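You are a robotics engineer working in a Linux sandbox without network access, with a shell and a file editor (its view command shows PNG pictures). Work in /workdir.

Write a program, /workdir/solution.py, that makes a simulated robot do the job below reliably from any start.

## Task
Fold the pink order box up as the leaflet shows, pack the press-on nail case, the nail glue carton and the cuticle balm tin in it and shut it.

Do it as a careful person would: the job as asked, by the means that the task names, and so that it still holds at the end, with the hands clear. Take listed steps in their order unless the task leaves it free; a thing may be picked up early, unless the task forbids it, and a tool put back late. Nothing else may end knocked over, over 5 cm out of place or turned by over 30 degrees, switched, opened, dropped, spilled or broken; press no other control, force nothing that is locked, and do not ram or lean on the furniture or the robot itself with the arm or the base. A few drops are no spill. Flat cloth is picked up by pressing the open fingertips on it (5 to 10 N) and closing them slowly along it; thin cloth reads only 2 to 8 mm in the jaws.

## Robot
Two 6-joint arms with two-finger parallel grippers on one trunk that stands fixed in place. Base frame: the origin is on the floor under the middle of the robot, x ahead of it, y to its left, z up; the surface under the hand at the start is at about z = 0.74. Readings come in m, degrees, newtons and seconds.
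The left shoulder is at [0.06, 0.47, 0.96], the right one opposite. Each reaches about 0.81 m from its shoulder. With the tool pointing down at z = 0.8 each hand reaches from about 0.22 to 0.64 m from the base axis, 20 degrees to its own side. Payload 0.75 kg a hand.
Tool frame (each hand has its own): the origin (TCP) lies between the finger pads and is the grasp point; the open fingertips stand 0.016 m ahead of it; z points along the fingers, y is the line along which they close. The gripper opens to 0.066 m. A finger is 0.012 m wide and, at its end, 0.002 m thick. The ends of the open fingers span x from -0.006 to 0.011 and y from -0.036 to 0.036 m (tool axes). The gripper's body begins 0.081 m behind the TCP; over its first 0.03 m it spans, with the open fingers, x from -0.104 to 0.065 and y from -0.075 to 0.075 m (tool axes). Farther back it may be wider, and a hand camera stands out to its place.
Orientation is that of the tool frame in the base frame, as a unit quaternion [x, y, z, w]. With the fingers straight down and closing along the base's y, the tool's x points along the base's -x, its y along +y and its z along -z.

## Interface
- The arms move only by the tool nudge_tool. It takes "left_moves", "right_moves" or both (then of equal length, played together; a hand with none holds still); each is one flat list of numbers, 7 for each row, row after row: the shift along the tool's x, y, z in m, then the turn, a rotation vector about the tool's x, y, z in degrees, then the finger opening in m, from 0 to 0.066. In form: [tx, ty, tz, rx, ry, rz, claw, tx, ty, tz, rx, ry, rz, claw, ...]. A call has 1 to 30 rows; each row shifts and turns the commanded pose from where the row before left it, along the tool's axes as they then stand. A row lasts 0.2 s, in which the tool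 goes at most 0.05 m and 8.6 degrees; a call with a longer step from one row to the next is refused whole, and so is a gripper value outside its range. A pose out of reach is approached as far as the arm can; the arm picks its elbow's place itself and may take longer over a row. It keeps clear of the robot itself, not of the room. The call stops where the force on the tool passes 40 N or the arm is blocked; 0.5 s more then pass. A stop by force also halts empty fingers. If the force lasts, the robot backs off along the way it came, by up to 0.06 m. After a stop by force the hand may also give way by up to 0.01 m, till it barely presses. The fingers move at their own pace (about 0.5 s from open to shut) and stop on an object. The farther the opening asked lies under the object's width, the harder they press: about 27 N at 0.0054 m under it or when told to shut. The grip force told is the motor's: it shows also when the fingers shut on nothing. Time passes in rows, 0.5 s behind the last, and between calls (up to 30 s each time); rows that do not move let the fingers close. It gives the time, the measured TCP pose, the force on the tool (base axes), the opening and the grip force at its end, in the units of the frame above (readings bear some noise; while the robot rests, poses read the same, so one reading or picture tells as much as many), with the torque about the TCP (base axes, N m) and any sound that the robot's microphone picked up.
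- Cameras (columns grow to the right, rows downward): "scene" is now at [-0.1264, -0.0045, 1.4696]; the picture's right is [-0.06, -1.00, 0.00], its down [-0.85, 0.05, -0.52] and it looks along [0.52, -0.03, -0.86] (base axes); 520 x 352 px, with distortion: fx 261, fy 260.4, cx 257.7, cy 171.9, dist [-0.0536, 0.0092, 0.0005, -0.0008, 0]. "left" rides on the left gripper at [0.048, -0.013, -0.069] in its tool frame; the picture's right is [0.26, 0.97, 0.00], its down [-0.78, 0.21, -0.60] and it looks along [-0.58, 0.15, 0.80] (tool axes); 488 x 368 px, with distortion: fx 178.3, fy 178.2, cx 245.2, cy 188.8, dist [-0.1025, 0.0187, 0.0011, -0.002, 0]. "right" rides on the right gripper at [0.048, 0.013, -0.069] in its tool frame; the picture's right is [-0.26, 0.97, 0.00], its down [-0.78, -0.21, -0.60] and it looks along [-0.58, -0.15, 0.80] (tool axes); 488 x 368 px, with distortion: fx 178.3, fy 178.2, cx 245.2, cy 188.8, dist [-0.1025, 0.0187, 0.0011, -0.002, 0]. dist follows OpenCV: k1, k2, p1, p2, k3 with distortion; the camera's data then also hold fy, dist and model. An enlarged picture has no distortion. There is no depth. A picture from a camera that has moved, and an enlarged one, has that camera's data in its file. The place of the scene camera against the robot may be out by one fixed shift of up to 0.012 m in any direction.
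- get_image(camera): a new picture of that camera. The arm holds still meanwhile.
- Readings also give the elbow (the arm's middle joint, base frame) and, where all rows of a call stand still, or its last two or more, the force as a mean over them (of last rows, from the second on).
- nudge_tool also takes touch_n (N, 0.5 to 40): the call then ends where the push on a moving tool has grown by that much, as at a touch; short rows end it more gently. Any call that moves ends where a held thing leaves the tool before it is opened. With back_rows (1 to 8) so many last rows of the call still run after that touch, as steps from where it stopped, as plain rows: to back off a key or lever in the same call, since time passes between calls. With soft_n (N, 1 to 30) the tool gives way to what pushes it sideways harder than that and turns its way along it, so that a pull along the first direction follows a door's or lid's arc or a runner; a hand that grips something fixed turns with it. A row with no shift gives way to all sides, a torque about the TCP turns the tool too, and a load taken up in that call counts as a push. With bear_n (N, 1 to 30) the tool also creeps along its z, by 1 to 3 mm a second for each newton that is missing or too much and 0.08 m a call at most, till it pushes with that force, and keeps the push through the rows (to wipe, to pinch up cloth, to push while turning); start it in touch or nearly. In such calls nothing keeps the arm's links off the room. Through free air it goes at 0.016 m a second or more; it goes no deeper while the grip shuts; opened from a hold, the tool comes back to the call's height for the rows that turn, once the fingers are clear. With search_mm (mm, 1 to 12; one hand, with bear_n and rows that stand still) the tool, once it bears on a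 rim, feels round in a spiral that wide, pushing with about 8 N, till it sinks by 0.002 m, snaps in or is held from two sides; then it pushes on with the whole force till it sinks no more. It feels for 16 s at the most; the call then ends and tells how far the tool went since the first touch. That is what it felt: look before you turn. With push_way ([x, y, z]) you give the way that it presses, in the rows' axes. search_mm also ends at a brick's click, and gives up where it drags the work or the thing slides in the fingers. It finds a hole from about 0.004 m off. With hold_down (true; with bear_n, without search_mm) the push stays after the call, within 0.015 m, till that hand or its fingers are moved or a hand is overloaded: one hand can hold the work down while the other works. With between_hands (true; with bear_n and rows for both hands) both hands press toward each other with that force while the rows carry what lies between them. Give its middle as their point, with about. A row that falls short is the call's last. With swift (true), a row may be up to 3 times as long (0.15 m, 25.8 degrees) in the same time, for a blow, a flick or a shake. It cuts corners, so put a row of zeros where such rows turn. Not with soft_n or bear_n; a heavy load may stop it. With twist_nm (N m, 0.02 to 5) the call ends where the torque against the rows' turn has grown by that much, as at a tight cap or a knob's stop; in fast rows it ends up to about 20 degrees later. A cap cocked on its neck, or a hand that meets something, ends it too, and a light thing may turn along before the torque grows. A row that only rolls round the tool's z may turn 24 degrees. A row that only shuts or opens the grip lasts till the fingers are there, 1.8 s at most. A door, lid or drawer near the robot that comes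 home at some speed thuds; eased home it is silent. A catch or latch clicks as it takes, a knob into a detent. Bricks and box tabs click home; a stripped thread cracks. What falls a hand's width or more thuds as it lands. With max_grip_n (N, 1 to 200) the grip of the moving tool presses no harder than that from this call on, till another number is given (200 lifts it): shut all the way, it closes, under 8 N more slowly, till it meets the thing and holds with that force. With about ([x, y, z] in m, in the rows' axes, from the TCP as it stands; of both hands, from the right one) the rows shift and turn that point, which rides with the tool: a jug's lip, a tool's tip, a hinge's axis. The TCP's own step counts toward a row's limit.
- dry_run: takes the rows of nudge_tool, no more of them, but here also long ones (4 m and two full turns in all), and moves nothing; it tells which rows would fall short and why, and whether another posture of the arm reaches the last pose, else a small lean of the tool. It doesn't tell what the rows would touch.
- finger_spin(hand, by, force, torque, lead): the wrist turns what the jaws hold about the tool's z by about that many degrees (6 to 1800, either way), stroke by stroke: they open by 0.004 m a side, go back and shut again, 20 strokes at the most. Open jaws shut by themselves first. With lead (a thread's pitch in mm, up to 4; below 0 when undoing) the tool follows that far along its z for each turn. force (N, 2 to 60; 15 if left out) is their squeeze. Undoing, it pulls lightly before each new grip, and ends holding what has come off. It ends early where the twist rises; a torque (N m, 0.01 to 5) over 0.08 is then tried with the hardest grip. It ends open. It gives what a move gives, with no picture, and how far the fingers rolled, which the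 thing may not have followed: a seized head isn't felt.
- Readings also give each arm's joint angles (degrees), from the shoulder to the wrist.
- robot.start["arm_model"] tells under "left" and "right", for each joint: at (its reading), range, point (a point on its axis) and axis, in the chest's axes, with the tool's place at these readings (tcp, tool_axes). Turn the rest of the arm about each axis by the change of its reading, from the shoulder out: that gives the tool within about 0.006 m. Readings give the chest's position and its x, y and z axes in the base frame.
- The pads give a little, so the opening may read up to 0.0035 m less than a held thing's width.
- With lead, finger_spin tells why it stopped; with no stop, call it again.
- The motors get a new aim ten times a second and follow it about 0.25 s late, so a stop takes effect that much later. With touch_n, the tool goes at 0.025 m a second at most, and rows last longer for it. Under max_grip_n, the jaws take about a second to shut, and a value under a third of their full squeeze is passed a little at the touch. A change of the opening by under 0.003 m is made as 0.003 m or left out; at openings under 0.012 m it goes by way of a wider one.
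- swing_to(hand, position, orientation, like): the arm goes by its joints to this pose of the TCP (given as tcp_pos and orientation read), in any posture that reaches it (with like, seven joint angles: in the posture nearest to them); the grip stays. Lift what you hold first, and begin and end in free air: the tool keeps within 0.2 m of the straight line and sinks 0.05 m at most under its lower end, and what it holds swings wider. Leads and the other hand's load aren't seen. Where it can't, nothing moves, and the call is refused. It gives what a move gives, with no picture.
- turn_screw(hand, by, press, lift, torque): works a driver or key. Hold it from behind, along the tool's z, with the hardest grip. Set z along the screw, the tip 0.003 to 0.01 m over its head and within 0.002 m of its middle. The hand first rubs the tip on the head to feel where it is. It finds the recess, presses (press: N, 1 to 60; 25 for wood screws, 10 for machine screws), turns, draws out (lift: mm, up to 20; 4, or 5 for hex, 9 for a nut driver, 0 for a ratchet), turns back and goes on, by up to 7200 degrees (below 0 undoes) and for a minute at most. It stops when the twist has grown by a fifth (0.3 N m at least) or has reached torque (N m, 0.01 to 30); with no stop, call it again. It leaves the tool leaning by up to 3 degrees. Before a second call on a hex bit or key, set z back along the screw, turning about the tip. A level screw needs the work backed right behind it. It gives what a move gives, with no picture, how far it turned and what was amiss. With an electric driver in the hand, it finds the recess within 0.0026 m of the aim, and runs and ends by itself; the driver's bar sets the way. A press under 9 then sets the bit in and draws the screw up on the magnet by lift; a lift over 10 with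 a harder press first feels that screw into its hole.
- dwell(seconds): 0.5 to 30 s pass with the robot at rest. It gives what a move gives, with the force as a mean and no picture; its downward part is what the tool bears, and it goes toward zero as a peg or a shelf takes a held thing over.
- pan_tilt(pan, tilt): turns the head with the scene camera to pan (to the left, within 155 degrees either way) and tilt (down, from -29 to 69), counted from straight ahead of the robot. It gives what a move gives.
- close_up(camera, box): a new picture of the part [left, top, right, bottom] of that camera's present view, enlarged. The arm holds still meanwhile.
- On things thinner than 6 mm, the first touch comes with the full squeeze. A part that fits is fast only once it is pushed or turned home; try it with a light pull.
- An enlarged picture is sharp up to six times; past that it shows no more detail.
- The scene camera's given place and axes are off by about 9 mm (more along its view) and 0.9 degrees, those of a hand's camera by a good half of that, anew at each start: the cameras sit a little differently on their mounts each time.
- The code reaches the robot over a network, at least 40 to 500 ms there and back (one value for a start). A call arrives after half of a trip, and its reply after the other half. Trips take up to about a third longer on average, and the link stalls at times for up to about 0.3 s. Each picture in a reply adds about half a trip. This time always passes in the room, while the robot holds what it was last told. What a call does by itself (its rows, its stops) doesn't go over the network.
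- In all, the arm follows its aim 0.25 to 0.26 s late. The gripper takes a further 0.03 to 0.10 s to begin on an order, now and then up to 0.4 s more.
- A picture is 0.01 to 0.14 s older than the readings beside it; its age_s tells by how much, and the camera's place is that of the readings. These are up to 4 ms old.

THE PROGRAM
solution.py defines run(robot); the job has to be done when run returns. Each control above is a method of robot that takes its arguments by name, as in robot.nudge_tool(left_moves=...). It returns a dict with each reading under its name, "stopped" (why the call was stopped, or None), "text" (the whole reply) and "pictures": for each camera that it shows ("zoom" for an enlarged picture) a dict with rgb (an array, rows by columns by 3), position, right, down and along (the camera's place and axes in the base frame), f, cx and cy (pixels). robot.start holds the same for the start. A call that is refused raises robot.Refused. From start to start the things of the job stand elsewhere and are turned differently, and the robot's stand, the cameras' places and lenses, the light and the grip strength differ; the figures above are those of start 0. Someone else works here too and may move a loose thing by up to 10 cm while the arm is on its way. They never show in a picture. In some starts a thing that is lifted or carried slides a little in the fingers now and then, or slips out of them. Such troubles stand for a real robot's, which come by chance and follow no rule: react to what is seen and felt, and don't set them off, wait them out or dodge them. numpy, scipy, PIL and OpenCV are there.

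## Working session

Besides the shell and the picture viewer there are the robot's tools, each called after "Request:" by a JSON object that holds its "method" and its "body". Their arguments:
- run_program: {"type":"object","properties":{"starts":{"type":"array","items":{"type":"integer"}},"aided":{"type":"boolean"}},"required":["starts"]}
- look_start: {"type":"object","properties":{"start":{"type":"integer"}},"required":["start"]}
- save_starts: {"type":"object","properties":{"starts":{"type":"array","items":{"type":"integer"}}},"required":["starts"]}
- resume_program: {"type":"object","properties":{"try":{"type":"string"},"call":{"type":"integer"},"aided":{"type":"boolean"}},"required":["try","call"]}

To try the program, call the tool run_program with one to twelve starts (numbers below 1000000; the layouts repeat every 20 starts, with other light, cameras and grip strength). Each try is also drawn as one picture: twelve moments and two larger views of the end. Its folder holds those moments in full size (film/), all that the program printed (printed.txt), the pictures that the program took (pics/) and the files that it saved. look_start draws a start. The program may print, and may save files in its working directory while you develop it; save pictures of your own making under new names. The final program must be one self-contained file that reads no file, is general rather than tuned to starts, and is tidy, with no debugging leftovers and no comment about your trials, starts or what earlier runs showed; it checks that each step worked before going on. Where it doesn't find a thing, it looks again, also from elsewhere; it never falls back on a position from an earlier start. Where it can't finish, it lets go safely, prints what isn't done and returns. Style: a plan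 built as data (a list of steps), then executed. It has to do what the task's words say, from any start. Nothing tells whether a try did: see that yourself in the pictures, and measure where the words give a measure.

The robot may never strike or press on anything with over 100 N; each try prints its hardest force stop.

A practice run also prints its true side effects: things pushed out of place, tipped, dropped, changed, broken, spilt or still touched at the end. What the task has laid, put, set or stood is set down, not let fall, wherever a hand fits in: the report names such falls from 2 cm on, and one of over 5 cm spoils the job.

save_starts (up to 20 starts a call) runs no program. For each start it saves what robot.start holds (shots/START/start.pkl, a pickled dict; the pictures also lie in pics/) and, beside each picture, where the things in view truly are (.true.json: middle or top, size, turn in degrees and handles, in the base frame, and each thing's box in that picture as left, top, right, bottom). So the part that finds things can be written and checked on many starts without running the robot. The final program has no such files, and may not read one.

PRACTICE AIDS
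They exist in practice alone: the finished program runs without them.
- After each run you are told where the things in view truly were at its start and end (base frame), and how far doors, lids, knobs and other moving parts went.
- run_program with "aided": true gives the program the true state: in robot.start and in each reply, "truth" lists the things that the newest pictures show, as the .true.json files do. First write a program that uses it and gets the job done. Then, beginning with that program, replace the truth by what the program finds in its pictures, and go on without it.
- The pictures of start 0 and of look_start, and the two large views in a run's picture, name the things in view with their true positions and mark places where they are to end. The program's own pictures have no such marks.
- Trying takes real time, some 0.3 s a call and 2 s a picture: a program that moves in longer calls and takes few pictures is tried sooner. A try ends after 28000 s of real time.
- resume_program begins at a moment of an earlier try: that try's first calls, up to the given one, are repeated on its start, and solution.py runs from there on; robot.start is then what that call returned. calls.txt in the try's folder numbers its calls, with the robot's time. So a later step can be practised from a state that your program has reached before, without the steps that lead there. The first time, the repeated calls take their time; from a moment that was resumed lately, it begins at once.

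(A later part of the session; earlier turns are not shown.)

```bash
cd /workdir && wc -l src/*.py && cat src/10_geometry.py src/20_arms.py src/30_box.py
```

```text
   135 src/10_geometry.py
   188 src/20_arms.py
   108 src/30_box.py
   124 src/40_pictures.py
   105 src/45_room.py
   107 src/50_calibration.py
   149 src/55_tracking.py
    54 src/58_articles.py
    77 src/60_hands.py
   478 src/65_tasks.py
   179 src/70_planning.py
   239 src/80_job.py
    63 src/90_plan.py
  2006 total
"""Folds the pink order box as its leaflet shows, packs the three articles and shuts it.

The flat blank first serves to calibrate arms and cameras. Then the steps of PLAN, at the end of this file, are
taken in their order. Each step tells from the measured state of the box which tasks are left. For a task one hand
holds the box down and the other works on it; the box is moved first where they could not reach.

Lengths are in millimetres, angles in degrees and forces in newtons; only the calls to the robot use metres.
The box's axes: x to its right, y from the front wall to the lid, z up from the table.
"""
import itertools
import re
from collections import Counter, namedtuple

import cv2
import numpy as np
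from scipy.optimize import least_squares
from scipy.spatial.transform import Rotation

TABLE_Z = 740.0
PLATE_X, PLATE_TOP = 180.0, 836.0
OPEN = 66.0
SIDES = {"left": -1, "right": 1}
X, Y, UP = np.eye(3)
NONE = np.zeros(3)


class Trouble(Exception):
    """Something could not be done as planned."""


# ---------------------------------------------------------------- geometry

def cos(a):
    return np.cos(np.radians(a))


def sin(a):
    return np.sin(np.radians(a))


def rot_x(a):
    return np.array([[1, 0, 0], [0, cos(a), -sin(a)], [0, sin(a), cos(a)]])


def rot_y(a):
    return np.array([[cos(a), 0, sin(a)], [0, 1, 0], [-sin(a), 0, cos(a)]])


def rot_z(a):
    return np.array([[cos(a), -sin(a), 0], [sin(a), cos(a), 0], [0, 0, 1]])


def rot_vec(v):
    return cv2.Rodrigues(np.radians(np.asarray(v, float)))[0]


def turn_of(R):
    return Rotation.from_matrix(R).as_rotvec(degrees=True)


def aim(heading, lean, spin=0.0):
    """Fingers down but for a lean toward the heading; at spin 0 the jaws close level."""
    return rot_z(heading) @ rot_y(180 - lean) @ rot_z(spin)


def heading_of(v):
    return np.degrees(np.arctan2(v[1], v[0]))


def wrap(a):
    return (a + 180.0) % 360.0 - 180.0


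def unit(v):
    return v / (np.linalg.norm(v, axis=-1, keepdims=True) + 1e-9)


def dot(a, b):
    return np.sum(a * b, -1)


def pose(p=NONE, R=np.eye(3)):
    T = np.eye(4)
    T[:3, :3], T[:3, 3] = R, p
    return T


def inverse(T):
    return np.linalg.inv(T)


def carry(T, points):
    """The points as moved by T, or by each of an array of motions."""
    shift = T[:3, 3] if T.ndim == 2 else T[..., None, :3, 3]
    return np.asarray(points, T.dtype) @ np.swapaxes(T[..., :3, :3], -1, -2) + shift


def nudged(T, x):
    """T shifted by x[:3] and turned by x[3:], both in its own axes."""
    return T @ pose(x[:3], rot_vec(x[3:6]))


def raised(T, height):
    return pose(height * UP) @ T


def blend(A, B, t):
    return pose(A[:3, 3] * (1 - t) + B[:3, 3] * t, A[:3, :3] @ rot_vec(t * turn_of(A[:3, :3].T @ B[:3, :3])))


def about(point, axis, angle):
    """The turn about a line by an angle, or by each of an array of angles."""
    K = np.zeros((4, 4))
    K[:3, :3] = np.cross(np.eye(3), axis)
    K[:3, 3] = -K[:3, :3] @ point
    angle = np.asarray(angle, float)[..., None, None]
    return np.eye(4) + sin(angle) * K + (1 - cos(angle)) * (K @ K)


def on_table(place):
    """The frame of a thing that lies at (x, y, yaw), or of each of an array of places."""
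    place = np.asarray(place, float)
    T = about(NONE, UP, place[..., 2])
    T[..., :2, 3], T[..., 2, 3] = place[..., :2], TABLE_Z
    return T


def grid(*axes):
    """All combinations of the values, one in each row."""
    return np.stack(np.meshgrid(*axes, indexing="ij"), -1).reshape(-1, len(axes)).astype(float)


def steps(first, last, step):
    """From first to last in even steps of about that size."""
    return np.linspace(first, last, int(np.ceil(abs(last - first) / step)) + 1)
# ---------------------------------------------------------------- arms

UPPER_ARM, ELBOW_SET, FOREARM, WRIST_TO_TCP = np.hypot(60.0, 300.0), np.degrees(np.arctan2(60, 300)), 300.0, 199.7
TIP = np.array([4.0, 0.0, 15.5])
JOINT_LAG = np.array([0.12, 0.55, 0.42, 0.2, 0.17, 0.13])
JOINT_SAG = np.array([0.0, 0.9, 0.45, 0.0, 0.0, 0.0])
JOINT_SPRING = np.array([65.0, 265.0, 227.0, 60.0, 60.0, 30.0])  # N m a radian
CAMERA_MOUNT = {"left": pose([47.8, -12.7, -69.3], rot_vec([-31.16, -23.98, 72.44])),
                "right": pose([47.8, 12.7, -69.3], rot_vec([-25.67, -33.40, 100.81]))}


class Arm:
    """One arm: its kinematics, the errors of its joint readings and the pose it was last told."""

    def __init__(self, name):
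        self.name = name
        self.shoulder = np.array([60.0, -470.0 * SIDES[name], 960.0])
        self.offset, self.mount = np.zeros(6), CAMERA_MOUNT[name]
        self.sag, self.lead, self.push = JOINT_SAG, np.zeros(6), NONE
        self.q = self.goal = self.told = None
        self.opening = self.gap = OPEN

    def fk(self, q):
        upper = rot_z(q[0]) @ rot_y(q[1] + ELBOW_SET)
        fore = rot_z(q[0]) @ rot_y(q[1] + q[2])
        R = fore @ rot_z(q[3]) @ rot_y(q[4]) @ rot_z(q[5])
        return pose(self.shoulder + upper[:, 2] * UPPER_ARM + fore[:, 2] * FOREARM + R[:, 2] * WRIST_TO_TCP, R)

    def ik(self, T):
        """Joint angles for one pose or for an array of poses."""
        x, y, z = np.moveaxis(T[..., :3, 3] - T[..., :3, 2] * WRIST_TO_TCP - self.shoulder, -1, 0)
        bend = np.arccos(np.clip((x * x + y * y + z * z - UPPER_ARM ** 2 - FOREARM ** 2) / (2 * UPPER_ARM * FOREARM), -1, 1))
        up = np.arctan2(np.hypot(x, y), z) - np.arctan2(FOREARM * np.sin(bend), UPPER_ARM + FOREARM * np.cos(bend))
        turn, slope = np.arctan2(y, x)[..., None], (up + bend)[..., None]
        out = np.cos(turn) * T[..., 0, :3] + np.sin(turn) * T[..., 1, :3]
        v = np.cos(turn) * T[..., 1, :3] - np.sin(turn) * T[..., 0, :3]
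        u, w = np.cos(slope) * out - np.sin(slope) * T[..., 2, :3], np.sin(slope) * out + np.cos(slope) * T[..., 2, :3]
        wrist = [np.arctan2(v[..., 2], u[..., 2]), np.arccos(np.clip(w[..., 2], -1, 1)), np.arctan2(w[..., 1], -w[..., 0])]
        return np.degrees(np.stack([turn[..., 0], up, bend, *wrist], -1)) + [0, -ELBOW_SET, ELBOW_SET, 0, 0, 0]

    def joints_for(self, T):
        """The readings at which the tool truly is at T."""
        return self.ik(T) - self.offset

    @staticmethod
    def slack(q, spin=True):
        """Degrees left to the nearest joint limit or awkward posture."""
        q = np.moveaxis(q, -1, 0)
        return np.min([68 - q[1], q[1] + 60, (q[2] - 24) / 2, 160 - q[2], 120 - abs(q[3]), q[4] - 12, 122 - q[4],
                       172 - spin * abs(q[5])], 0)

    def forearm(self, T):
        """Points along the forearm for each of an array of tool poses."""
        q, wrist = self.ik(T), T[..., :3, 3] - T[..., :3, 2] * WRIST_TO_TCP
        slope = q[..., 1] + q[..., 2]
        along = np.stack([cos(q[..., 0]) * sin(slope), sin(q[..., 0]) * sin(slope), cos(slope)], -1)
        return wrist[..., None, :] - np.linspace(0, FOREARM, 7)[:, None] * along[..., None, :]

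    def levers(self, q):
        """Metres that the fingertips go for a radian of each joint."""
        tips = [carry(self.fk(q + e), TIP) for e in np.vstack([np.zeros(6), 0.01 * np.eye(6)])]
        return (np.array(tips[1:]) - tips[0]) / 1000 / np.radians(0.01)

    def give(self, way):
        """Millimetres that the fingertips yield that way for each newton."""
        return 1000 * np.sum((self.levers(self.goal) @ way) ** 2 / JOINT_SPRING)

    def command(self, q, opening, push):
        """The pose to tell the arm next, so that it comes to q and presses with that force."""
        wind_up = np.degrees(self.levers(q) @ push / JOINT_SPRING) if np.any(push) else 0
        self.lead = np.clip(self.lead + 8 * (q - self.goal), -JOINT_LAG, JOINT_LAG)
        self.goal, self.opening, self.push = q, opening, push
        self.told = self.fk(q - self.sag + self.lead + wind_up)
        return self.told

    def forget_command(self, sunk=False):
        """After a stop the robot takes its measured pose as the commanded one."""
        self.told = self.fk(self.q - 0.7 * sunk * JOINT_SAG * [0, 1, 0.2, 0, 0, 0])
        self.goal, self.lead, self.push = self.q, np.zeros(6), NONE

    @property
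    def tool(self):
        """Where the tool truly is."""
        return self.fk(self.q + self.offset)

    @property
    def target(self):
        """Where the tool was last meant to be."""
        return self.fk(self.goal + self.offset)


class Rig:
    """Both arms, moved in joint space with their friction and sag made up for."""

    def __init__(self, robot):
        self.robot, self.clicks = robot, 0
        self.arms = {name: Arm(name) for name in SIDES}
        self.read(robot.start)
        for arm in self.arms.values():
            arm.forget_command()

    def read(self, reply):
        self.clicks += " ".join(re.findall(r"heard:.*", reply["text"])).count("click")
        for name, arm in self.arms.items():
            R = Rotation.from_quat(reply[name + "_orientation"]).as_matrix()
            arm.q = arm.ik(pose(np.array(reply[name + "_tcp_pos"]) * 1000, R))
            arm.gap = reply[name + "_opening"] * 1000
        return reply

    def anchor(self, arm, T):
        """In free air: give the arm an absolute pose, so that what it was told is known again."""
        try:
            self.read(self.robot.swing_to(hand=arm.name, position=list(T[:3, 3] / 1000),
                                          orientation=list(Rotation.from_matrix(T[:3, :3]).as_quat())))
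        except self.robot.Refused:
            return
        arm.told, arm.goal, arm.lead, arm.sag, arm.push = T, arm.ik(T), np.zeros(6), JOINT_SAG, NONE

    def send(self, tracks, **options):
        """One call with a row for each (joints, opening, push); tells why it stopped, if it did."""
        before, moves = {arm: dict(vars(arm)) for arm in tracks}, {}
        for arm, track in tracks.items():
            poses = [arm.told] + [arm.command(*row) for row in track]
            shifts = [inverse(A) @ B for A, B in zip(poses, poses[1:])]
            moves[arm.name + "_moves"] = [float(value) for shift, row in zip(shifts, track)
                                          for value in (*shift[:3, 3] / 1000, *turn_of(shift[:3, :3]), row[1] / 1000)]
        try:
            reply = self.read(self.robot.nudge_tool(**moves, **options))
        except self.robot.Refused as refusal:
            for arm in tracks:
                vars(arm).update(before[arm])
            raise Trouble(f"a move was refused: {refusal}") from None
        return reply["stopped"] or ("out of reach" if "short" in reply["text"] else None)

    def play(self, tracks, rest=0, **options):
        """Run {arm: [(joints, opening, push), ...]}. Card that leaves the fingers is no reason to stop."""
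        count = max(len(track) for track in tracks.values()) + rest
        tracks = {arm: list(track) + [track[-1]] * (count - len(track)) for arm, track in tracks.items()}
        first = 0
        while first < count:
            why = self.send({arm: track[first:first + 30] for arm, track in tracks.items()}, **options)
            if not why:
                first += 30
                continue
            if "left the tool" not in why:
                for arm in self.arms.values():
                    arm.forget_command()
                raise Trouble(f"a move was stopped: {why}")
            first = min(count, first + int(re.search(r"row (\d+)", why + " row 1").group(1)))
            rejoin = {}
            for arm in self.arms.values():
                q, opening, push = tracks[arm][first - 1] if arm in tracks else (arm.goal, arm.opening, arm.push)
                arm.forget_command(sunk=push[2] > -10)
                rejoin[arm] = [(arm.q + (q - arm.q) * t, opening, push * t) for t in steps(0, 1, 0.25)[1:]]
            self.send(rejoin, **options)

    @staticmethod
    def track(arm, waypoints, speed, by_joints=False):
        """Rows that lead through the waypoints (true pose, opening, push) at about that speed (mm a second)."""
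        track, A, qa, opening, push = [], arm.target, arm.goal, arm.opening, arm.push
        for B, new_opening, new_push in waypoints:
            qb = arm.joints_for(B)
            if arm.slack(qb) < min(-3, arm.slack(qa)):
                raise Trouble(f"the {arm.name} hand cannot reach {B[:3, 3].round()}")
            needs = [np.linalg.norm(B[:3, 3] - A[:3, 3]) / (0.2 * speed), np.linalg.norm(turn_of(A[:3, :3].T @ B[:3, :3])) / 6,
                     np.linalg.norm(new_push - push) / 3, by_joints * np.linalg.norm((qb - qa) / [3.5, 3.5, 4, 5, 5, 6])]
            for t in steps(0, max(needs) + 1e-6, 1)[1:] / (max(needs) + 1e-6):
                q = qa + (qb - qa) * t if by_joints else arm.joints_for(blend(A, B, t))
                track.append((q, opening + (new_opening - opening) * t, push + (new_push - push) * t))
            A, qa, opening, push = B, qb, new_opening, new_push
        return track

    def grip(self, arm, opening, **options):
        self.play({arm: [(arm.goal, opening, arm.push)]}, rest=4, **options)
        return arm.gap

    def dwell(self, seconds):
        self.read(self.robot.dwell(seconds=seconds))

    def settle(self, arm, tolerance=1.0):
        """In free air: trim the command until the tool is where it was meant to be."""
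        for _ in range(4):
            if np.linalg.norm(arm.tool[:3, 3] - arm.target[:3, 3]) < tolerance:
                break
            miss = np.clip(arm.goal - arm.q, -2, 2)
            lead = np.clip(arm.lead + 12 * miss, -JOINT_LAG, JOINT_LAG)
            arm.sag, arm.lead = arm.sag - 0.8 * miss * (lead * arm.lead > 0), lead
            self.play({arm: [(arm.goal, arm.opening, arm.push)]}, rest=1)
# ---------------------------------------------------------------- the box

CARD = 3.0
SIDE_X, WALL_Y, EAR_Y, WALL = 81.5, 66.6, 63.2, 47.1
WING_X, FLAP_Y, EDGE_Y = 77.0, 236.5, 274.9

Panel = namedtuple("Panel", "parent at axis outline edges")


def _panels():
    """The flat blank. Of the edges of each outline, c marks the cut ones and - the creases."""
    def both(*half):
        return [*half, *((-x, y) for x, y in half[::-1])]

    panels = {
        "base": Panel(None, (0, 0), X, both((81.5, -66.6), (81.5, 66.6)), "----"),
        "front": Panel("base", (0, -66.6), -X, both((81.5, -113.6), (81.5, -66.6)), "c-c-"),
        "top": Panel("front", (0, -113.6), -X, both((78.6, -120.4), (78.6, -113.6)), "c-c-"),
        "inner": Panel("top", (0, -120.4), -X,
                       both((27, -163.8), (29, -166.9), (60, -166.9), (62, -163.8), (76.1, -163.8), (78.6, -120.4)), "ccccc-cccccc"),
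        "back": Panel("base", (0, 66.6), X, both((81.5, 66.6), (81.5, 113.7)), "c-c-"),
        "lid": Panel("back", (0, 113.7), X, both((77, 113.7), (77, 236.5)), "----"),
        "flap": Panel("lid", (0, 236.5), X, both((71.2, 236.5), (60.8, 274.9)), "ccc-")}
    for side, s in SIDES.items():
        for name, parent, at, axis, outline, edges in (
                ("side", "base", (81.5, 0), -s * Y, [(81.5, -63.2), (128.7, -63.2), (128.7, 63.2), (81.5, 63.2)], "-c--"),
                ("front ear", side + " side", (0, -63.2), -X,
                 [(83.2, -121.8), (117, -121.8), (126.8, -101), (126.8, -63.2), (83.2, -63.2)], "ccc-c"),
                ("back ear", side + " side", (0, 63.2), X,
                 [(83.2, 63.2), (126.6, 63.2), (126.6, 98), (117, 116.5), (83.2, 116.5)], "-cccc"),
                ("wing", "lid", (77, 0), -s * Y,
                 [(77, 119), (87, 122.5), (97, 131.6), (108, 148), (115.6, 163), (115.6, 215.2), (77, 229.3)], "cccccc-")):
            panels[f"{side} {name}"] = Panel(parent, (s * at[0], at[1]), axis, [(s * x, y) for x, y in outline], edges)
    return panels


PANELS = _panels()
CREASES = list(PANELS)[1:]


def panel_poses(angles):
    """For each panel the motion that takes it from the flat blank to where it is."""
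    poses = {"base": np.eye(4)}
    for name in CREASES:
        panel = PANELS[name]
        poses[name] = poses[panel.parent] @ about([*panel.at, CARD / 2], panel.axis, angles.get(name, 0.0))
    return poses


def on_panel(angles, name, x, y, z=CARD / 2):
    """Where a point of the flat blank has got to."""
    return carry(panel_poses(angles)[name], [x, y, z])


def carried_by(name):
    """A panel and those that turn with it."""
    names = [name]
    for other in CREASES:
        if PANELS[other].parent in names:
            names.append(other)
    return names


def _edge_samples(step=6.0):
    """Points along all edges, half way through the card: their panel, place, outward normal and whether it is cut."""
    rows = []
    for k, panel in enumerate(PANELS.values()):
        outline = np.array([(x, y, CARD / 2) for x, y in panel.outline])
        for a, b, kind in zip(outline, np.roll(outline, -1, 0), panel.edges):
            length, normal = np.linalg.norm(b - a), np.cross(unit(b - a), UP)
            count = int((length - 2) / step)
            rows += [(k, a + (b - a) * (2 + (i + 0.5) / count * (length - 4)) / length,
                      normal * np.sign(normal @ (a - outline.mean(0))), kind == "c") for i in range(count)]
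    return [np.array(column) for column in zip(*rows)]


def _panel_chart():
    chart = np.full((2 * CHART_MIDDLE, 2 * CHART_MIDDLE), -1, np.int16)
    for k, panel in enumerate(PANELS.values()):
        cv2.fillPoly(chart, [np.round((np.array(panel.outline) + CHART_MIDDLE)[:, ::-1] * 16).astype(np.int32)], k, shift=4)
    return chart


def panel_at(points):
    """The number of the panel at each point of the flat blank, or -1."""
    cell = np.clip(points[..., :2] + CHART_MIDDLE + 0.5, 0, 2 * CHART_MIDDLE - 1).astype(np.int16)
    return PANEL_CHART[cell[..., 0], cell[..., 1]]


CHART_MIDDLE = 300
PANEL_CHART = _panel_chart()
EDGE_PANEL, EDGE_POINT, EDGE_OUT, EDGE_CUT = _edge_samples()
ON_RIM = EDGE_CUT & (panel_at(EDGE_POINT + 4 * EDGE_OUT) < 0) & (panel_at(EDGE_POINT + 9 * EDGE_OUT) < 0)
RIM_POINTS, RIM_NORMALS = EDGE_POINT[ON_RIM] + CARD / 2 * UP, EDGE_OUT[ON_RIM]
FACE_POINT = grid(np.arange(-120, 121, 20), np.arange(-150, 271, 20), [CARD / 2])
CARD_POINT = np.vstack([EDGE_POINT[::2], FACE_POINT[panel_at(FACE_POINT) >= 0]])
CARD_PANEL = np.r_[EDGE_PANEL[::2], panel_at(FACE_POINT)[panel_at(FACE_POINT) >= 0]]


def card_points(angles):
    """Points all over the card, in the box's axes."""
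    poses = np.array(list(panel_poses(angles).values()))[CARD_PANEL]
    return np.einsum("nij,nj->ni", poses[:, :3, :3], CARD_POINT) + poses[:, :3, 3]


def raised_points(angles):
    points = card_points(angles)
    return points[points[:, 2] > 8]
```

```bash
cd /workdir && cat src/40_pictures.py src/45_room.py src/50_calibration.py
```

```text
# ---------------------------------------------------------------- pictures

class Picture:
    """One picture with its lens. Camera poses have x to the right, y down and z along the view.

    free marks the pixels that are well away from anything as dark as the robot."""

    def __init__(self, data):
        self.rgb = np.asarray(data["rgb"])
        self.size = np.array(self.rgb.shape[1::-1])
        self.focal = np.array([data["f"], data.get("fy", data["f"])], float)
        self.centre = np.array([data["cx"], data["cy"]], float)
        self.dist = np.array(data.get("dist", np.zeros(5)), float)
        axes = np.stack([data["right"], data["down"], data["along"]], 1)
        self.given = pose(np.array(data["position"]) * 1000, Rotation.from_matrix(axes).as_matrix())
        self.camera = self.given
        dark = ((self.grey < 75) & (self.magenta < 20)).astype(np.uint8)
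        dark = cv2.morphologyEx(dark, cv2.MORPH_OPEN, np.ones((5, 5), np.uint8))
        self.free = 1 - cv2.dilate(dark, np.ones((9, 9), np.uint8)).astype(np.float32)

    @property
    def grey(self):
        return self.rgb.astype(np.float32).mean(2)

    @property
    def magenta(self):
        return self.rgb.astype(np.float32) @ np.array([1, -2, 1], np.float32)

    def project(self, points, camera=None):
        """Pixels of the points, and which of them lie in the picture."""
        d = carry(inverse(self.camera if camera is None else camera), points)
        x, y = np.moveaxis(d[..., :2] / np.maximum(d[..., 2:], 0.1), -1, 0)
        k1, k2, p1, p2, _ = self.dist
        r2 = x * x + y * y
        gain = 1 + k1 * np.minimum(r2, 4) + k2 * np.minimum(r2, 4) ** 2
        uv = np.stack([x * gain + 2 * p1 * x * y + p2 * (r2 + 2 * x * x), y * gain + p1 * (r2 + 2 * y * y) + 2 * p2 * x * y], -1)
        uv = np.clip(uv * self.focal + self.centre, -3000, 3000)
        return uv, (d[..., 2] > 10) & (r2 < 4) & np.all((uv > 3) & (uv < self.size - 4), -1)

    def pixels_per_mm(self, point):
        return self.focal[0] / np.linalg.norm(point - self.camera[:3, 3])

    @staticmethod
    def at_pixels(layer, uv, border=cv2.BORDER_CONSTANT):
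        rows = uv.astype(np.float32).reshape(-1, *uv.shape[-2:])
        return cv2.remap(layer, rows, None, cv2.INTER_LINEAR, borderMode=border).reshape(uv.shape[:-1] + layer.shape[2:])

    def at_points(self, layer, points):
        """A layer's values where the points are seen; zero outside the picture."""
        uv, seen = self.project(points)
        return self.at_pixels(layer, np.where(seen[..., None], uv, -9))

    def shows(self, points):
        """Which of the points are in the picture and hidden neither by an arm nor by the robot's plate."""
        eye = self.camera[:3, 3]
        at_plate = points[..., 0] + (eye[0] - points[..., 0]) * np.clip((PLATE_TOP - points[..., 2]) / (eye[2] - points[..., 2]), 0, 1)
        return (self.at_points(self.free, points) > 0.9) & (at_plate > PLATE_X)

    def top_view(self, xs, ys, z, layer=None):
        """The level plane at height z, as an array [x, y]."""
        layer = self.rgb.astype(np.float32) if layer is None else layer
        return self.at_points(layer, grid(xs, ys, [z]).reshape(len(xs), len(ys), 3))

    def cover(self, solids):
        """The pixels that the solids, each given by its corners, take up."""
        mask = np.zeros(self.rgb.shape[:2], np.float32)
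        for corners in solids:
            cv2.fillConvexPoly(mask, cv2.convexHull(np.round(self.project(corners)[0]).astype(np.int32)), 1.0)
        return mask

    def profiles(self, camera, layers, points, along, outward, reach):
        """Cuts through the layers across the picture of each edge point, at half-pixel steps."""
        uv, seen = self.project(points, camera)
        t = unit(self.project(points + 0.5 * along, camera)[0] - uv)
        n = np.stack([t[:, 1], -t[:, 0]], 1)
        n *= np.where(dot(self.project(points + 0.5 * outward, camera)[0] - uv, n) < 0, -1, 1)[:, None]
        across = np.arange(-reach - 4, reach + 4.01, 0.5)[:, None, None] * n[:, None, None]
        spots = uv[:, None, None] + across + np.array([-1.5, 0, 1.5])[:, None] * t[:, None, None]
        return uv, n, seen, [self.at_pixels(layer, spots, cv2.BORDER_REPLICATE).mean(2) for layer in layers]


def shifted(cuts, by):
    return cuts[:, 8 + by:cuts.shape[1] - 8 + by]


def drop(cuts):
    return shifted(cuts, -2) - shifted(cuts, 2) + 0.5 * (shifted(cuts, -1) - shifted(cuts, 1))


def best_peak(score, allowed=True):
    """For each row, how many columns from the middle its highest allowed peak lies, and its height."""
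    peak = np.zeros(score.shape, bool)
    peak[:, 1:-1] = (score[:, 1:-1] >= score[:, :-2]) & (score[:, 1:-1] >= score[:, 2:])
    height = np.where(peak & allowed, score, 0)
    rows, k = np.arange(len(score)), np.clip(height.argmax(1), 1, score.shape[1] - 2)
    a, b, c = score[rows, k - 1], score[rows, k], score[rows, k + 1]
    return k + np.clip(0.5 * (a - c) / np.minimum(a - 2 * b + c, -1e-3), -1, 1) - (score.shape[1] - 1) / 2, height.max(1)


def pink_mask(view):
    grey = view.mean(2)
    return (view @ np.array([1, -2, 1], np.float32) > np.minimum(0.18 * grey, 22)) & (grey > 60) & (view[..., 0] > view[..., 2])


def find_flat_blank(picture, near=None):
    """Rough place of the flat blank and the share of it that was seen, by trying its outline at every turn."""
    step, half = 4.0, 76
    if near is None:
        xs, ys, yaws = np.arange(-200, 1100, step), np.arange(-950, 950, step), np.arange(-180, 180, 3.0)
    else:
        around = np.arange(-half - 14, half + 15) * step
        xs, ys, yaws = near[0] + around, near[1] + around, near[2] + np.arange(-8, 9, 2.0)
    view = picture.top_view(xs, ys, TABLE_Z + CARD)
    votes = np.where(pink_mask(view), 1, np.where(view.mean(2) > 70, -1, 0)).astype(np.float32)
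    cells = grid(*2 * [np.arange(-half, half + 1) * step])
    place, share = near, 0.0
    for yaw in yaws:
        shape = (panel_at(cells @ rot_z(yaw)[:2, :2]) >= 0).reshape(2 * half + 1, -1).astype(np.uint8)
        rim = cv2.dilate(shape, np.ones((9, 9), np.uint8)) - shape
        score = cv2.matchTemplate(votes, shape.astype(np.float32) - rim, cv2.TM_CCORR) / shape.sum()
        i, j = np.unravel_index(score.argmax(), score.shape)
        if score[i, j] > share:
            place, share = np.array([xs[i + half], ys[j + half], yaw]), score[i, j]
    return place, share
# ---------------------------------------------------------------- room for the hands and the box

BODY_BLOCKS = np.array([((-30, 26), (-75, 75), (-100, -76)), ((-28, 26), (-28, 28), (-225, -100)),
                        ((-114, -60), (-22, 22), (-138, -95)), ((-60, -28), (-14, 14), (-135, -112)),
                        ((26, 66), (-24, 24), (-90, -68))], float)
FINGER_BLOCKS = np.array([((-2, 10), (0, 4), (6, 15.5)), ((-6, 13), (0, 9), (-4, 6)), ((-12, 16), (0, 14), (-15, -4)),
                          ((-20, 18), (0, 21), (-45, -15)), ((-25, 22), (0, 26), (-81, -45))], float)
FIELD_CORNER, FIELD_CELL = np.array([-168.0, -150.0, -264.0], np.float32), 3.0


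def _distance_field(blocks):
    cells = (grid(*3 * [np.arange(110)]) * FIELD_CELL + FIELD_CORNER).astype(np.float32)
    field = np.full(len(cells), 60.0, np.float32)
    for block in blocks:
        d = np.abs(cells - block.mean(1)) - np.ptp(block, axis=1) / 2
        field = np.minimum(field, np.linalg.norm(np.maximum(d, 0), axis=1) + np.minimum(d.max(1), 0))
    return field.reshape(110, 110, 110)


def _block_points(blocks, step):
    return np.vstack([grid(*(steps(low, high, step) for low, high in block)) for block in blocks])


BODY_FIELD, FINGER_FIELD = _distance_field(BODY_BLOCKS), _distance_field(FINGER_BLOCKS)
BODY_POINTS = _block_points(BODY_BLOCKS, 60)
FINGER_POINTS = np.vstack([grid(block[0], block[1, 1:], block[2, 1:]) for block in FINGER_BLOCKS])
BODY_CORNERS = np.vstack([grid([-30, 26], [-75, 75], [-76]), grid([-114], [-22, 22], [-138, -95]), grid([66], [-24, 24], [-68])])


def hand_points(opening):
    """Points all over the gripper, in its own axes."""
    finger = FINGER_POINTS + opening / 2 * Y
    return np.vstack([BODY_POINTS, finger, finger * [1, -1, 1]])


def hand_gap(tools, points, opening=None):
    """For each tool pose, the gripper's distance from the nearest of the points; without an opening, its body's."""
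    def nearest(field, local):
        cell = np.clip((local - FIELD_CORNER) / FIELD_CELL + 0.5, 0, len(field) - 1).astype(np.int16)
        return field[cell[..., 0], cell[..., 1], cell[..., 2]].min(-1, initial=60)

    local = carry(inverse(tools).astype(np.float32), points)
    gap = nearest(BODY_FIELD, local)
    if opening is None:
        return gap
    local[..., 1] = np.abs(local[..., 1]) - opening / 2
    return np.minimum(gap, nearest(FINGER_FIELD, local))


def plate_gap(points):
    """Distance of each point from the robot's own plate."""
    return np.maximum(points[..., 0] - PLATE_X, points[..., 2] - PLATE_TOP)


class Ground:
    """A map of what is not bare table. A patch with pink print on it is the leaflet and stands tall; the rest is low."""

    CELL, HIDDEN_X = 5.0, 235.0
    XS, YS = np.arange(0, 900, CELL), np.arange(-800, 800, CELL)

    def __init__(self):
        self.taken = self.tall = np.zeros((len(self.XS), len(self.YS)), bool)
        self.low_gap = self.tall_gap = np.full(self.tall.shape, 999.0)

    def survey(self, picture, place, angles, low_spots):
        def grown(mask, by):
            return cv2.dilate(mask.astype(np.uint8), cv2.getStructuringElement(cv2.MORPH_ELLIPSE, (2 * by + 1,) * 2)) > 0

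        def signed_distance(mask):
            inside, outside = (cv2.distanceTransform(m.astype(np.uint8), cv2.DIST_L2, 5) for m in (mask, ~mask))
            return self.CELL * (np.minimum(outside, 200) - inside)

        view = cv2.blur(picture.top_view(self.XS, self.YS, TABLE_Z), (2, 2)) + 1
        solids = [carry(on_table(place) @ T, [(x, y, CARD) for x, y in PANELS[name].outline]) for name, T in panel_poses(angles).items()]
        box = grown(picture.top_view(self.XS, self.YS, TABLE_Z, picture.cover(solids)) > 0.3, 3)
        grey, tint = view.mean(2), np.log(view[..., ::2] / view[..., 1:2])
        ring = grown(box, 8) & ~box & (grey > 70)
        dark = grey < 0.42 * np.median(grey[ring])
        cells = grid(self.XS, self.YS).reshape(*grey.shape, 1, 2)
        in_view = cells[..., 0, 0] > self.HIDDEN_X
        other = in_view & ~box & ~grown(dark, 2) & (np.linalg.norm(tint - np.median(tint[ring], 0), axis=2) > 0.075)
        other = ~grown(~grown(~grown(~other, 1), 4), 3)
        apart = np.linalg.norm(cells - np.reshape(low_spots, (-1, 2)), axis=-1).min(-1, initial=999) > 105
        patches = cv2.connectedComponents((other & apart).astype(np.uint8))[1]
        printed = np.bincount(patches[pink_mask(view) & ~grown(box, 4)], minlength=patches.max() + 1) > 40
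        self.taken = np.where(box, self.taken, other | dark & in_view)
        self.tall = np.where(box, self.tall, printed[patches] & (patches > 0))
        self.low_gap, self.tall_gap = signed_distance(self.taken), signed_distance(self.tall)

    def gap(self, points):
        """Distance of each point from the things on the table and from its edge."""
        i = np.clip((points[..., 0] - self.XS[0]) / self.CELL + 0.5, 0, len(self.XS) - 1).astype(np.int16)
        j = np.clip((points[..., 1] - self.YS[0]) / self.CELL + 0.5, 0, len(self.YS) - 1).astype(np.int16)
        height = points[..., 2] - TABLE_Z
        return np.minimum(np.maximum(self.low_gap[i, j], height - 25), self.tall_gap[i, j] + np.maximum(height - 15, 0) / 2.3)

    def hand_room(self, tools):
        """For each tool pose, how far the gripper's body is from the table, the things on it and the plate."""
        points = carry(tools, BODY_CORNERS)
        return np.minimum(np.minimum(self.gap(points), plate_gap(points)), points[..., 2] - TABLE_Z - 5).min(-1)

    def box_room(self, frames, points):
        """For each of the box's frames, how far those points of it are from other things; flat card fits under the plate."""
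        placed = carry(frames, points)
        return np.minimum(self.gap(placed), plate_gap(placed) + np.where(points[:, 2] > 8, -10, 90)).min(-1, initial=99)
# ---------------------------------------------------------------- calibration on the flat blank

Sightings = namedtuple("Sightings", "points seen_at normals")
HandView = namedtuple("HandView", "arm q gap picture rim")
FINGER = np.array([[-0.9, -0.15, 15.5], [9.0, -0.15, 15.5], [-0.9, 1.3, 15.5], [9.0, 1.3, 15.5],
                   [-11.9, 2.9, -15], [15.3, 2.9, -15], [-11.9, 14.05, -15], [15.3, 14.05, -15]])


def misses(picture, camera, edges):
    """Pixels by which the edges would be off if the camera stood there, in the frame of their points."""
    return dot(picture.project(edges.points, camera)[0] - edges.seen_at, edges.normals)


def rim_edges(picture, camera, reach):
    """Where pink ends against something that is not the robot, near each point of the flat blank's rim."""
    uv, n, seen, (pink, grey) = picture.profiles(camera, (picture.magenta, picture.grey), RIM_POINTS,
                                                 np.cross(RIM_NORMALS, UP), RIM_NORMALS, reach)
    inside = shifted(pink, -6)
    allowed = (shifted(grey, 8) > 0.35 * shifted(grey, -8)) & (inside > np.maximum(15, 0.1 * shifted(grey, -6)))
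    offset, height = best_peak(drop(pink), allowed & (shifted(pink, 6) < 0.45 * inside))
    found = seen & (height > 12)
    return Sightings(RIM_POINTS[found], (uv + 0.5 * offset[:, None] * n)[found], n[found])


def finger_edges(picture, mount, gap, reach):
    """The outline of both fingertips in a hand's own picture."""
    rows = []
    for side in (-1, 1):
        corners = (FINGER + gap / 2 * Y) * [1, side, 1]
        d = carry(inverse(mount), corners)
        hull = list(cv2.convexHull((1000 * d[:, :2] / d[:, 2:]).astype(np.float32), returnPoints=False).ravel())
        for a, b in zip(hull, hull[1:] + hull[:1]):
            if 5 not in (a, b) and min(a, b) < 4 and abs(a - b) != 2:
                spots = corners[a] + np.linspace(0.15, 0.85, 8 if max(a, b) >= 4 else 3)[:, None] * (corners[b] - corners[a])
                rows += [(spot, (corners[b] - corners[a]) / 30, (spot - corners.mean(0)) / 10) for spot in spots]
    points, along, outward = (np.array(column) for column in zip(*rows))
    uv, n, seen, (grey,) = picture.profiles(mount, (picture.grey,), points, along, outward, reach)
    offset, height = best_peak(-drop(grey), (shifted(grey, -6) < 0.6 * shifted(grey, 6)) & (shifted(grey, 6) > 60))
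    found = seen & (height > 30)
    return Sightings(points[found], (uv + 0.5 * offset[:, None] * n)[found], n[found])


def sight_rim(picture, place):
    """The edges of the flat blank in a picture whose camera pose is only roughly known."""
    rough, x = inverse(on_table(find_flat_blank(picture, place)[0])) @ picture.camera, np.zeros(6)
    for reach in (14, 10, 6, 3, 2):
        edges = rim_edges(picture, nudged(rough, x), reach)
        x = least_squares(lambda x: np.r_[misses(picture, nudged(rough, x), edges), x / [10, 10, 10, 3, 3, 3]], x,
                          loss="soft_l1" if reach > 8 else "cauchy", f_scale=max(0.4, reach / 8), max_nfev=25, x_scale="jac").x
    agree = np.abs(misses(picture, nudged(rough, x), edges)) < 1
    return Sightings(*(part[agree] for part in edges))


def survey_poses(arm, lens, box, ground, count=6):
    """Poses over the blank that tell most about the arm's errors."""
    rng, choices = np.random.default_rng(0), []
    for _ in range(12000):
        wrist = carry(box, rng.uniform([-300, -300, 150], [300, 200, 340]))
        q = np.r_[arm.ik(pose(wrist + WRIST_TO_TCP * UP))[:3], rng.uniform([-50, 25, -130], [50, 110, 130])]
        T = arm.fk(q)
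        if arm.slack(q) < 4 or T[2, 2] > -0.5 or T[2, 3] < TABLE_Z + 85 or ground.hand_room(T) < 55:
            continue
        uv, seen = lens.project(carry(box, RIM_POINTS[::3]), T @ arm.mount)
        seen &= (uv[:, 1] < 0.5 * lens.size[1]) | (np.abs(uv[:, 0] - lens.centre[0]) < 50)
        if seen.mean() > 0.45 and np.linalg.norm(T[:3, 3] - box[:3, 3]) < 260:
            moves = [inverse(T) @ arm.fk(q + e) for e in np.eye(6)]
            J = np.hstack([np.array([np.r_[move[:3, 3], 3 * turn_of(move[:3, :3])] for move in moves]).T,
                           3 * np.eye(6)[:, 3:], np.vstack([T[:2, :3].T, np.zeros((3, 2))])])
            choices.append((q, seen.mean() * J.T @ J))
        if len(choices) == 150:
            break
    known, chosen = np.eye(11), []
    for _ in range(min(count, len(choices))):
        q, gain = choices.pop(int(np.argmax([np.linalg.slogdet(known + gain)[1] for _, gain in choices])))
        known, chosen = known + gain, chosen + [q]
    return [arm.fk(q) for q in sorted(chosen, key=lambda q: q[5])]


def calibrate(arms, place, scene, scene_rim, views):
    """Fit the blank's place, the joint offsets and all camera mounts to the views of the flat blank.

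    Returns the blank's place, the scene camera's correction and the median miss of the worst view in pixels."""
    spread = np.r_[30, 30, 5, 7, 7, 12, 0.6, 0.6, 0.6, np.tile([1, 0.7, 0.7, 2.5, 1.5, 3, 6, 6, 8, 0.35, 0.35, 0.35], 2),
                   np.tile([0.06, 0.1, 0.1, 0.15, 0.15, 0.15], len(views))]
    own = dict(zip(arms, (slice(9, 21), slice(21, 33))))

    def all_misses(x):
        to_blank = inverse(on_table(place + x[:3]))
        parts = [misses(scene, to_blank @ nudged(scene.given, x[3:9]), scene_rim)]
        for view, play, finger in zip(views, x[33:].reshape(-1, 6), fingers):
            errors = x[own[view.arm]]
            mount = nudged(CAMERA_MOUNT[view.arm.name], errors[6:])
            camera = to_blank @ view.arm.fk(view.q + errors[:6] + play) @ mount
            parts.append(np.r_[misses(view.picture, camera, view.rim), misses(view.picture, mount, finger) if finger else []])
        return parts

    x = np.zeros(len(spread))
    for reach, scales in ((0, (1000, 3, 1, 0.5)), (5, (3, 1, 0.5)), (2, (1, 0.5, 0.5))):
        fingers = [reach and finger_edges(view.picture, view.arm.mount, view.gap, reach) for view in views]
        for scale in scales:
            r = np.concatenate(all_misses(x))
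            J = np.stack([(np.concatenate(all_misses(x + 0.01 * e)) - r) / 0.01 for e in np.eye(len(x))], 1)
            weight = 1 / (1 + (r / scale) ** 2)
            x -= np.linalg.solve(J.T @ (J * weight[:, None]) + np.diag(spread ** -2.0), J.T @ (r * weight) + x / spread ** 2)
        for arm in arms:
            arm.offset, arm.mount = x[own[arm]][:6].copy(), nudged(CAMERA_MOUNT[arm.name], x[own[arm]][6:])
    return place + x[:3], x[3:9], max(np.median(np.abs(part)) for part in all_misses(x))
```

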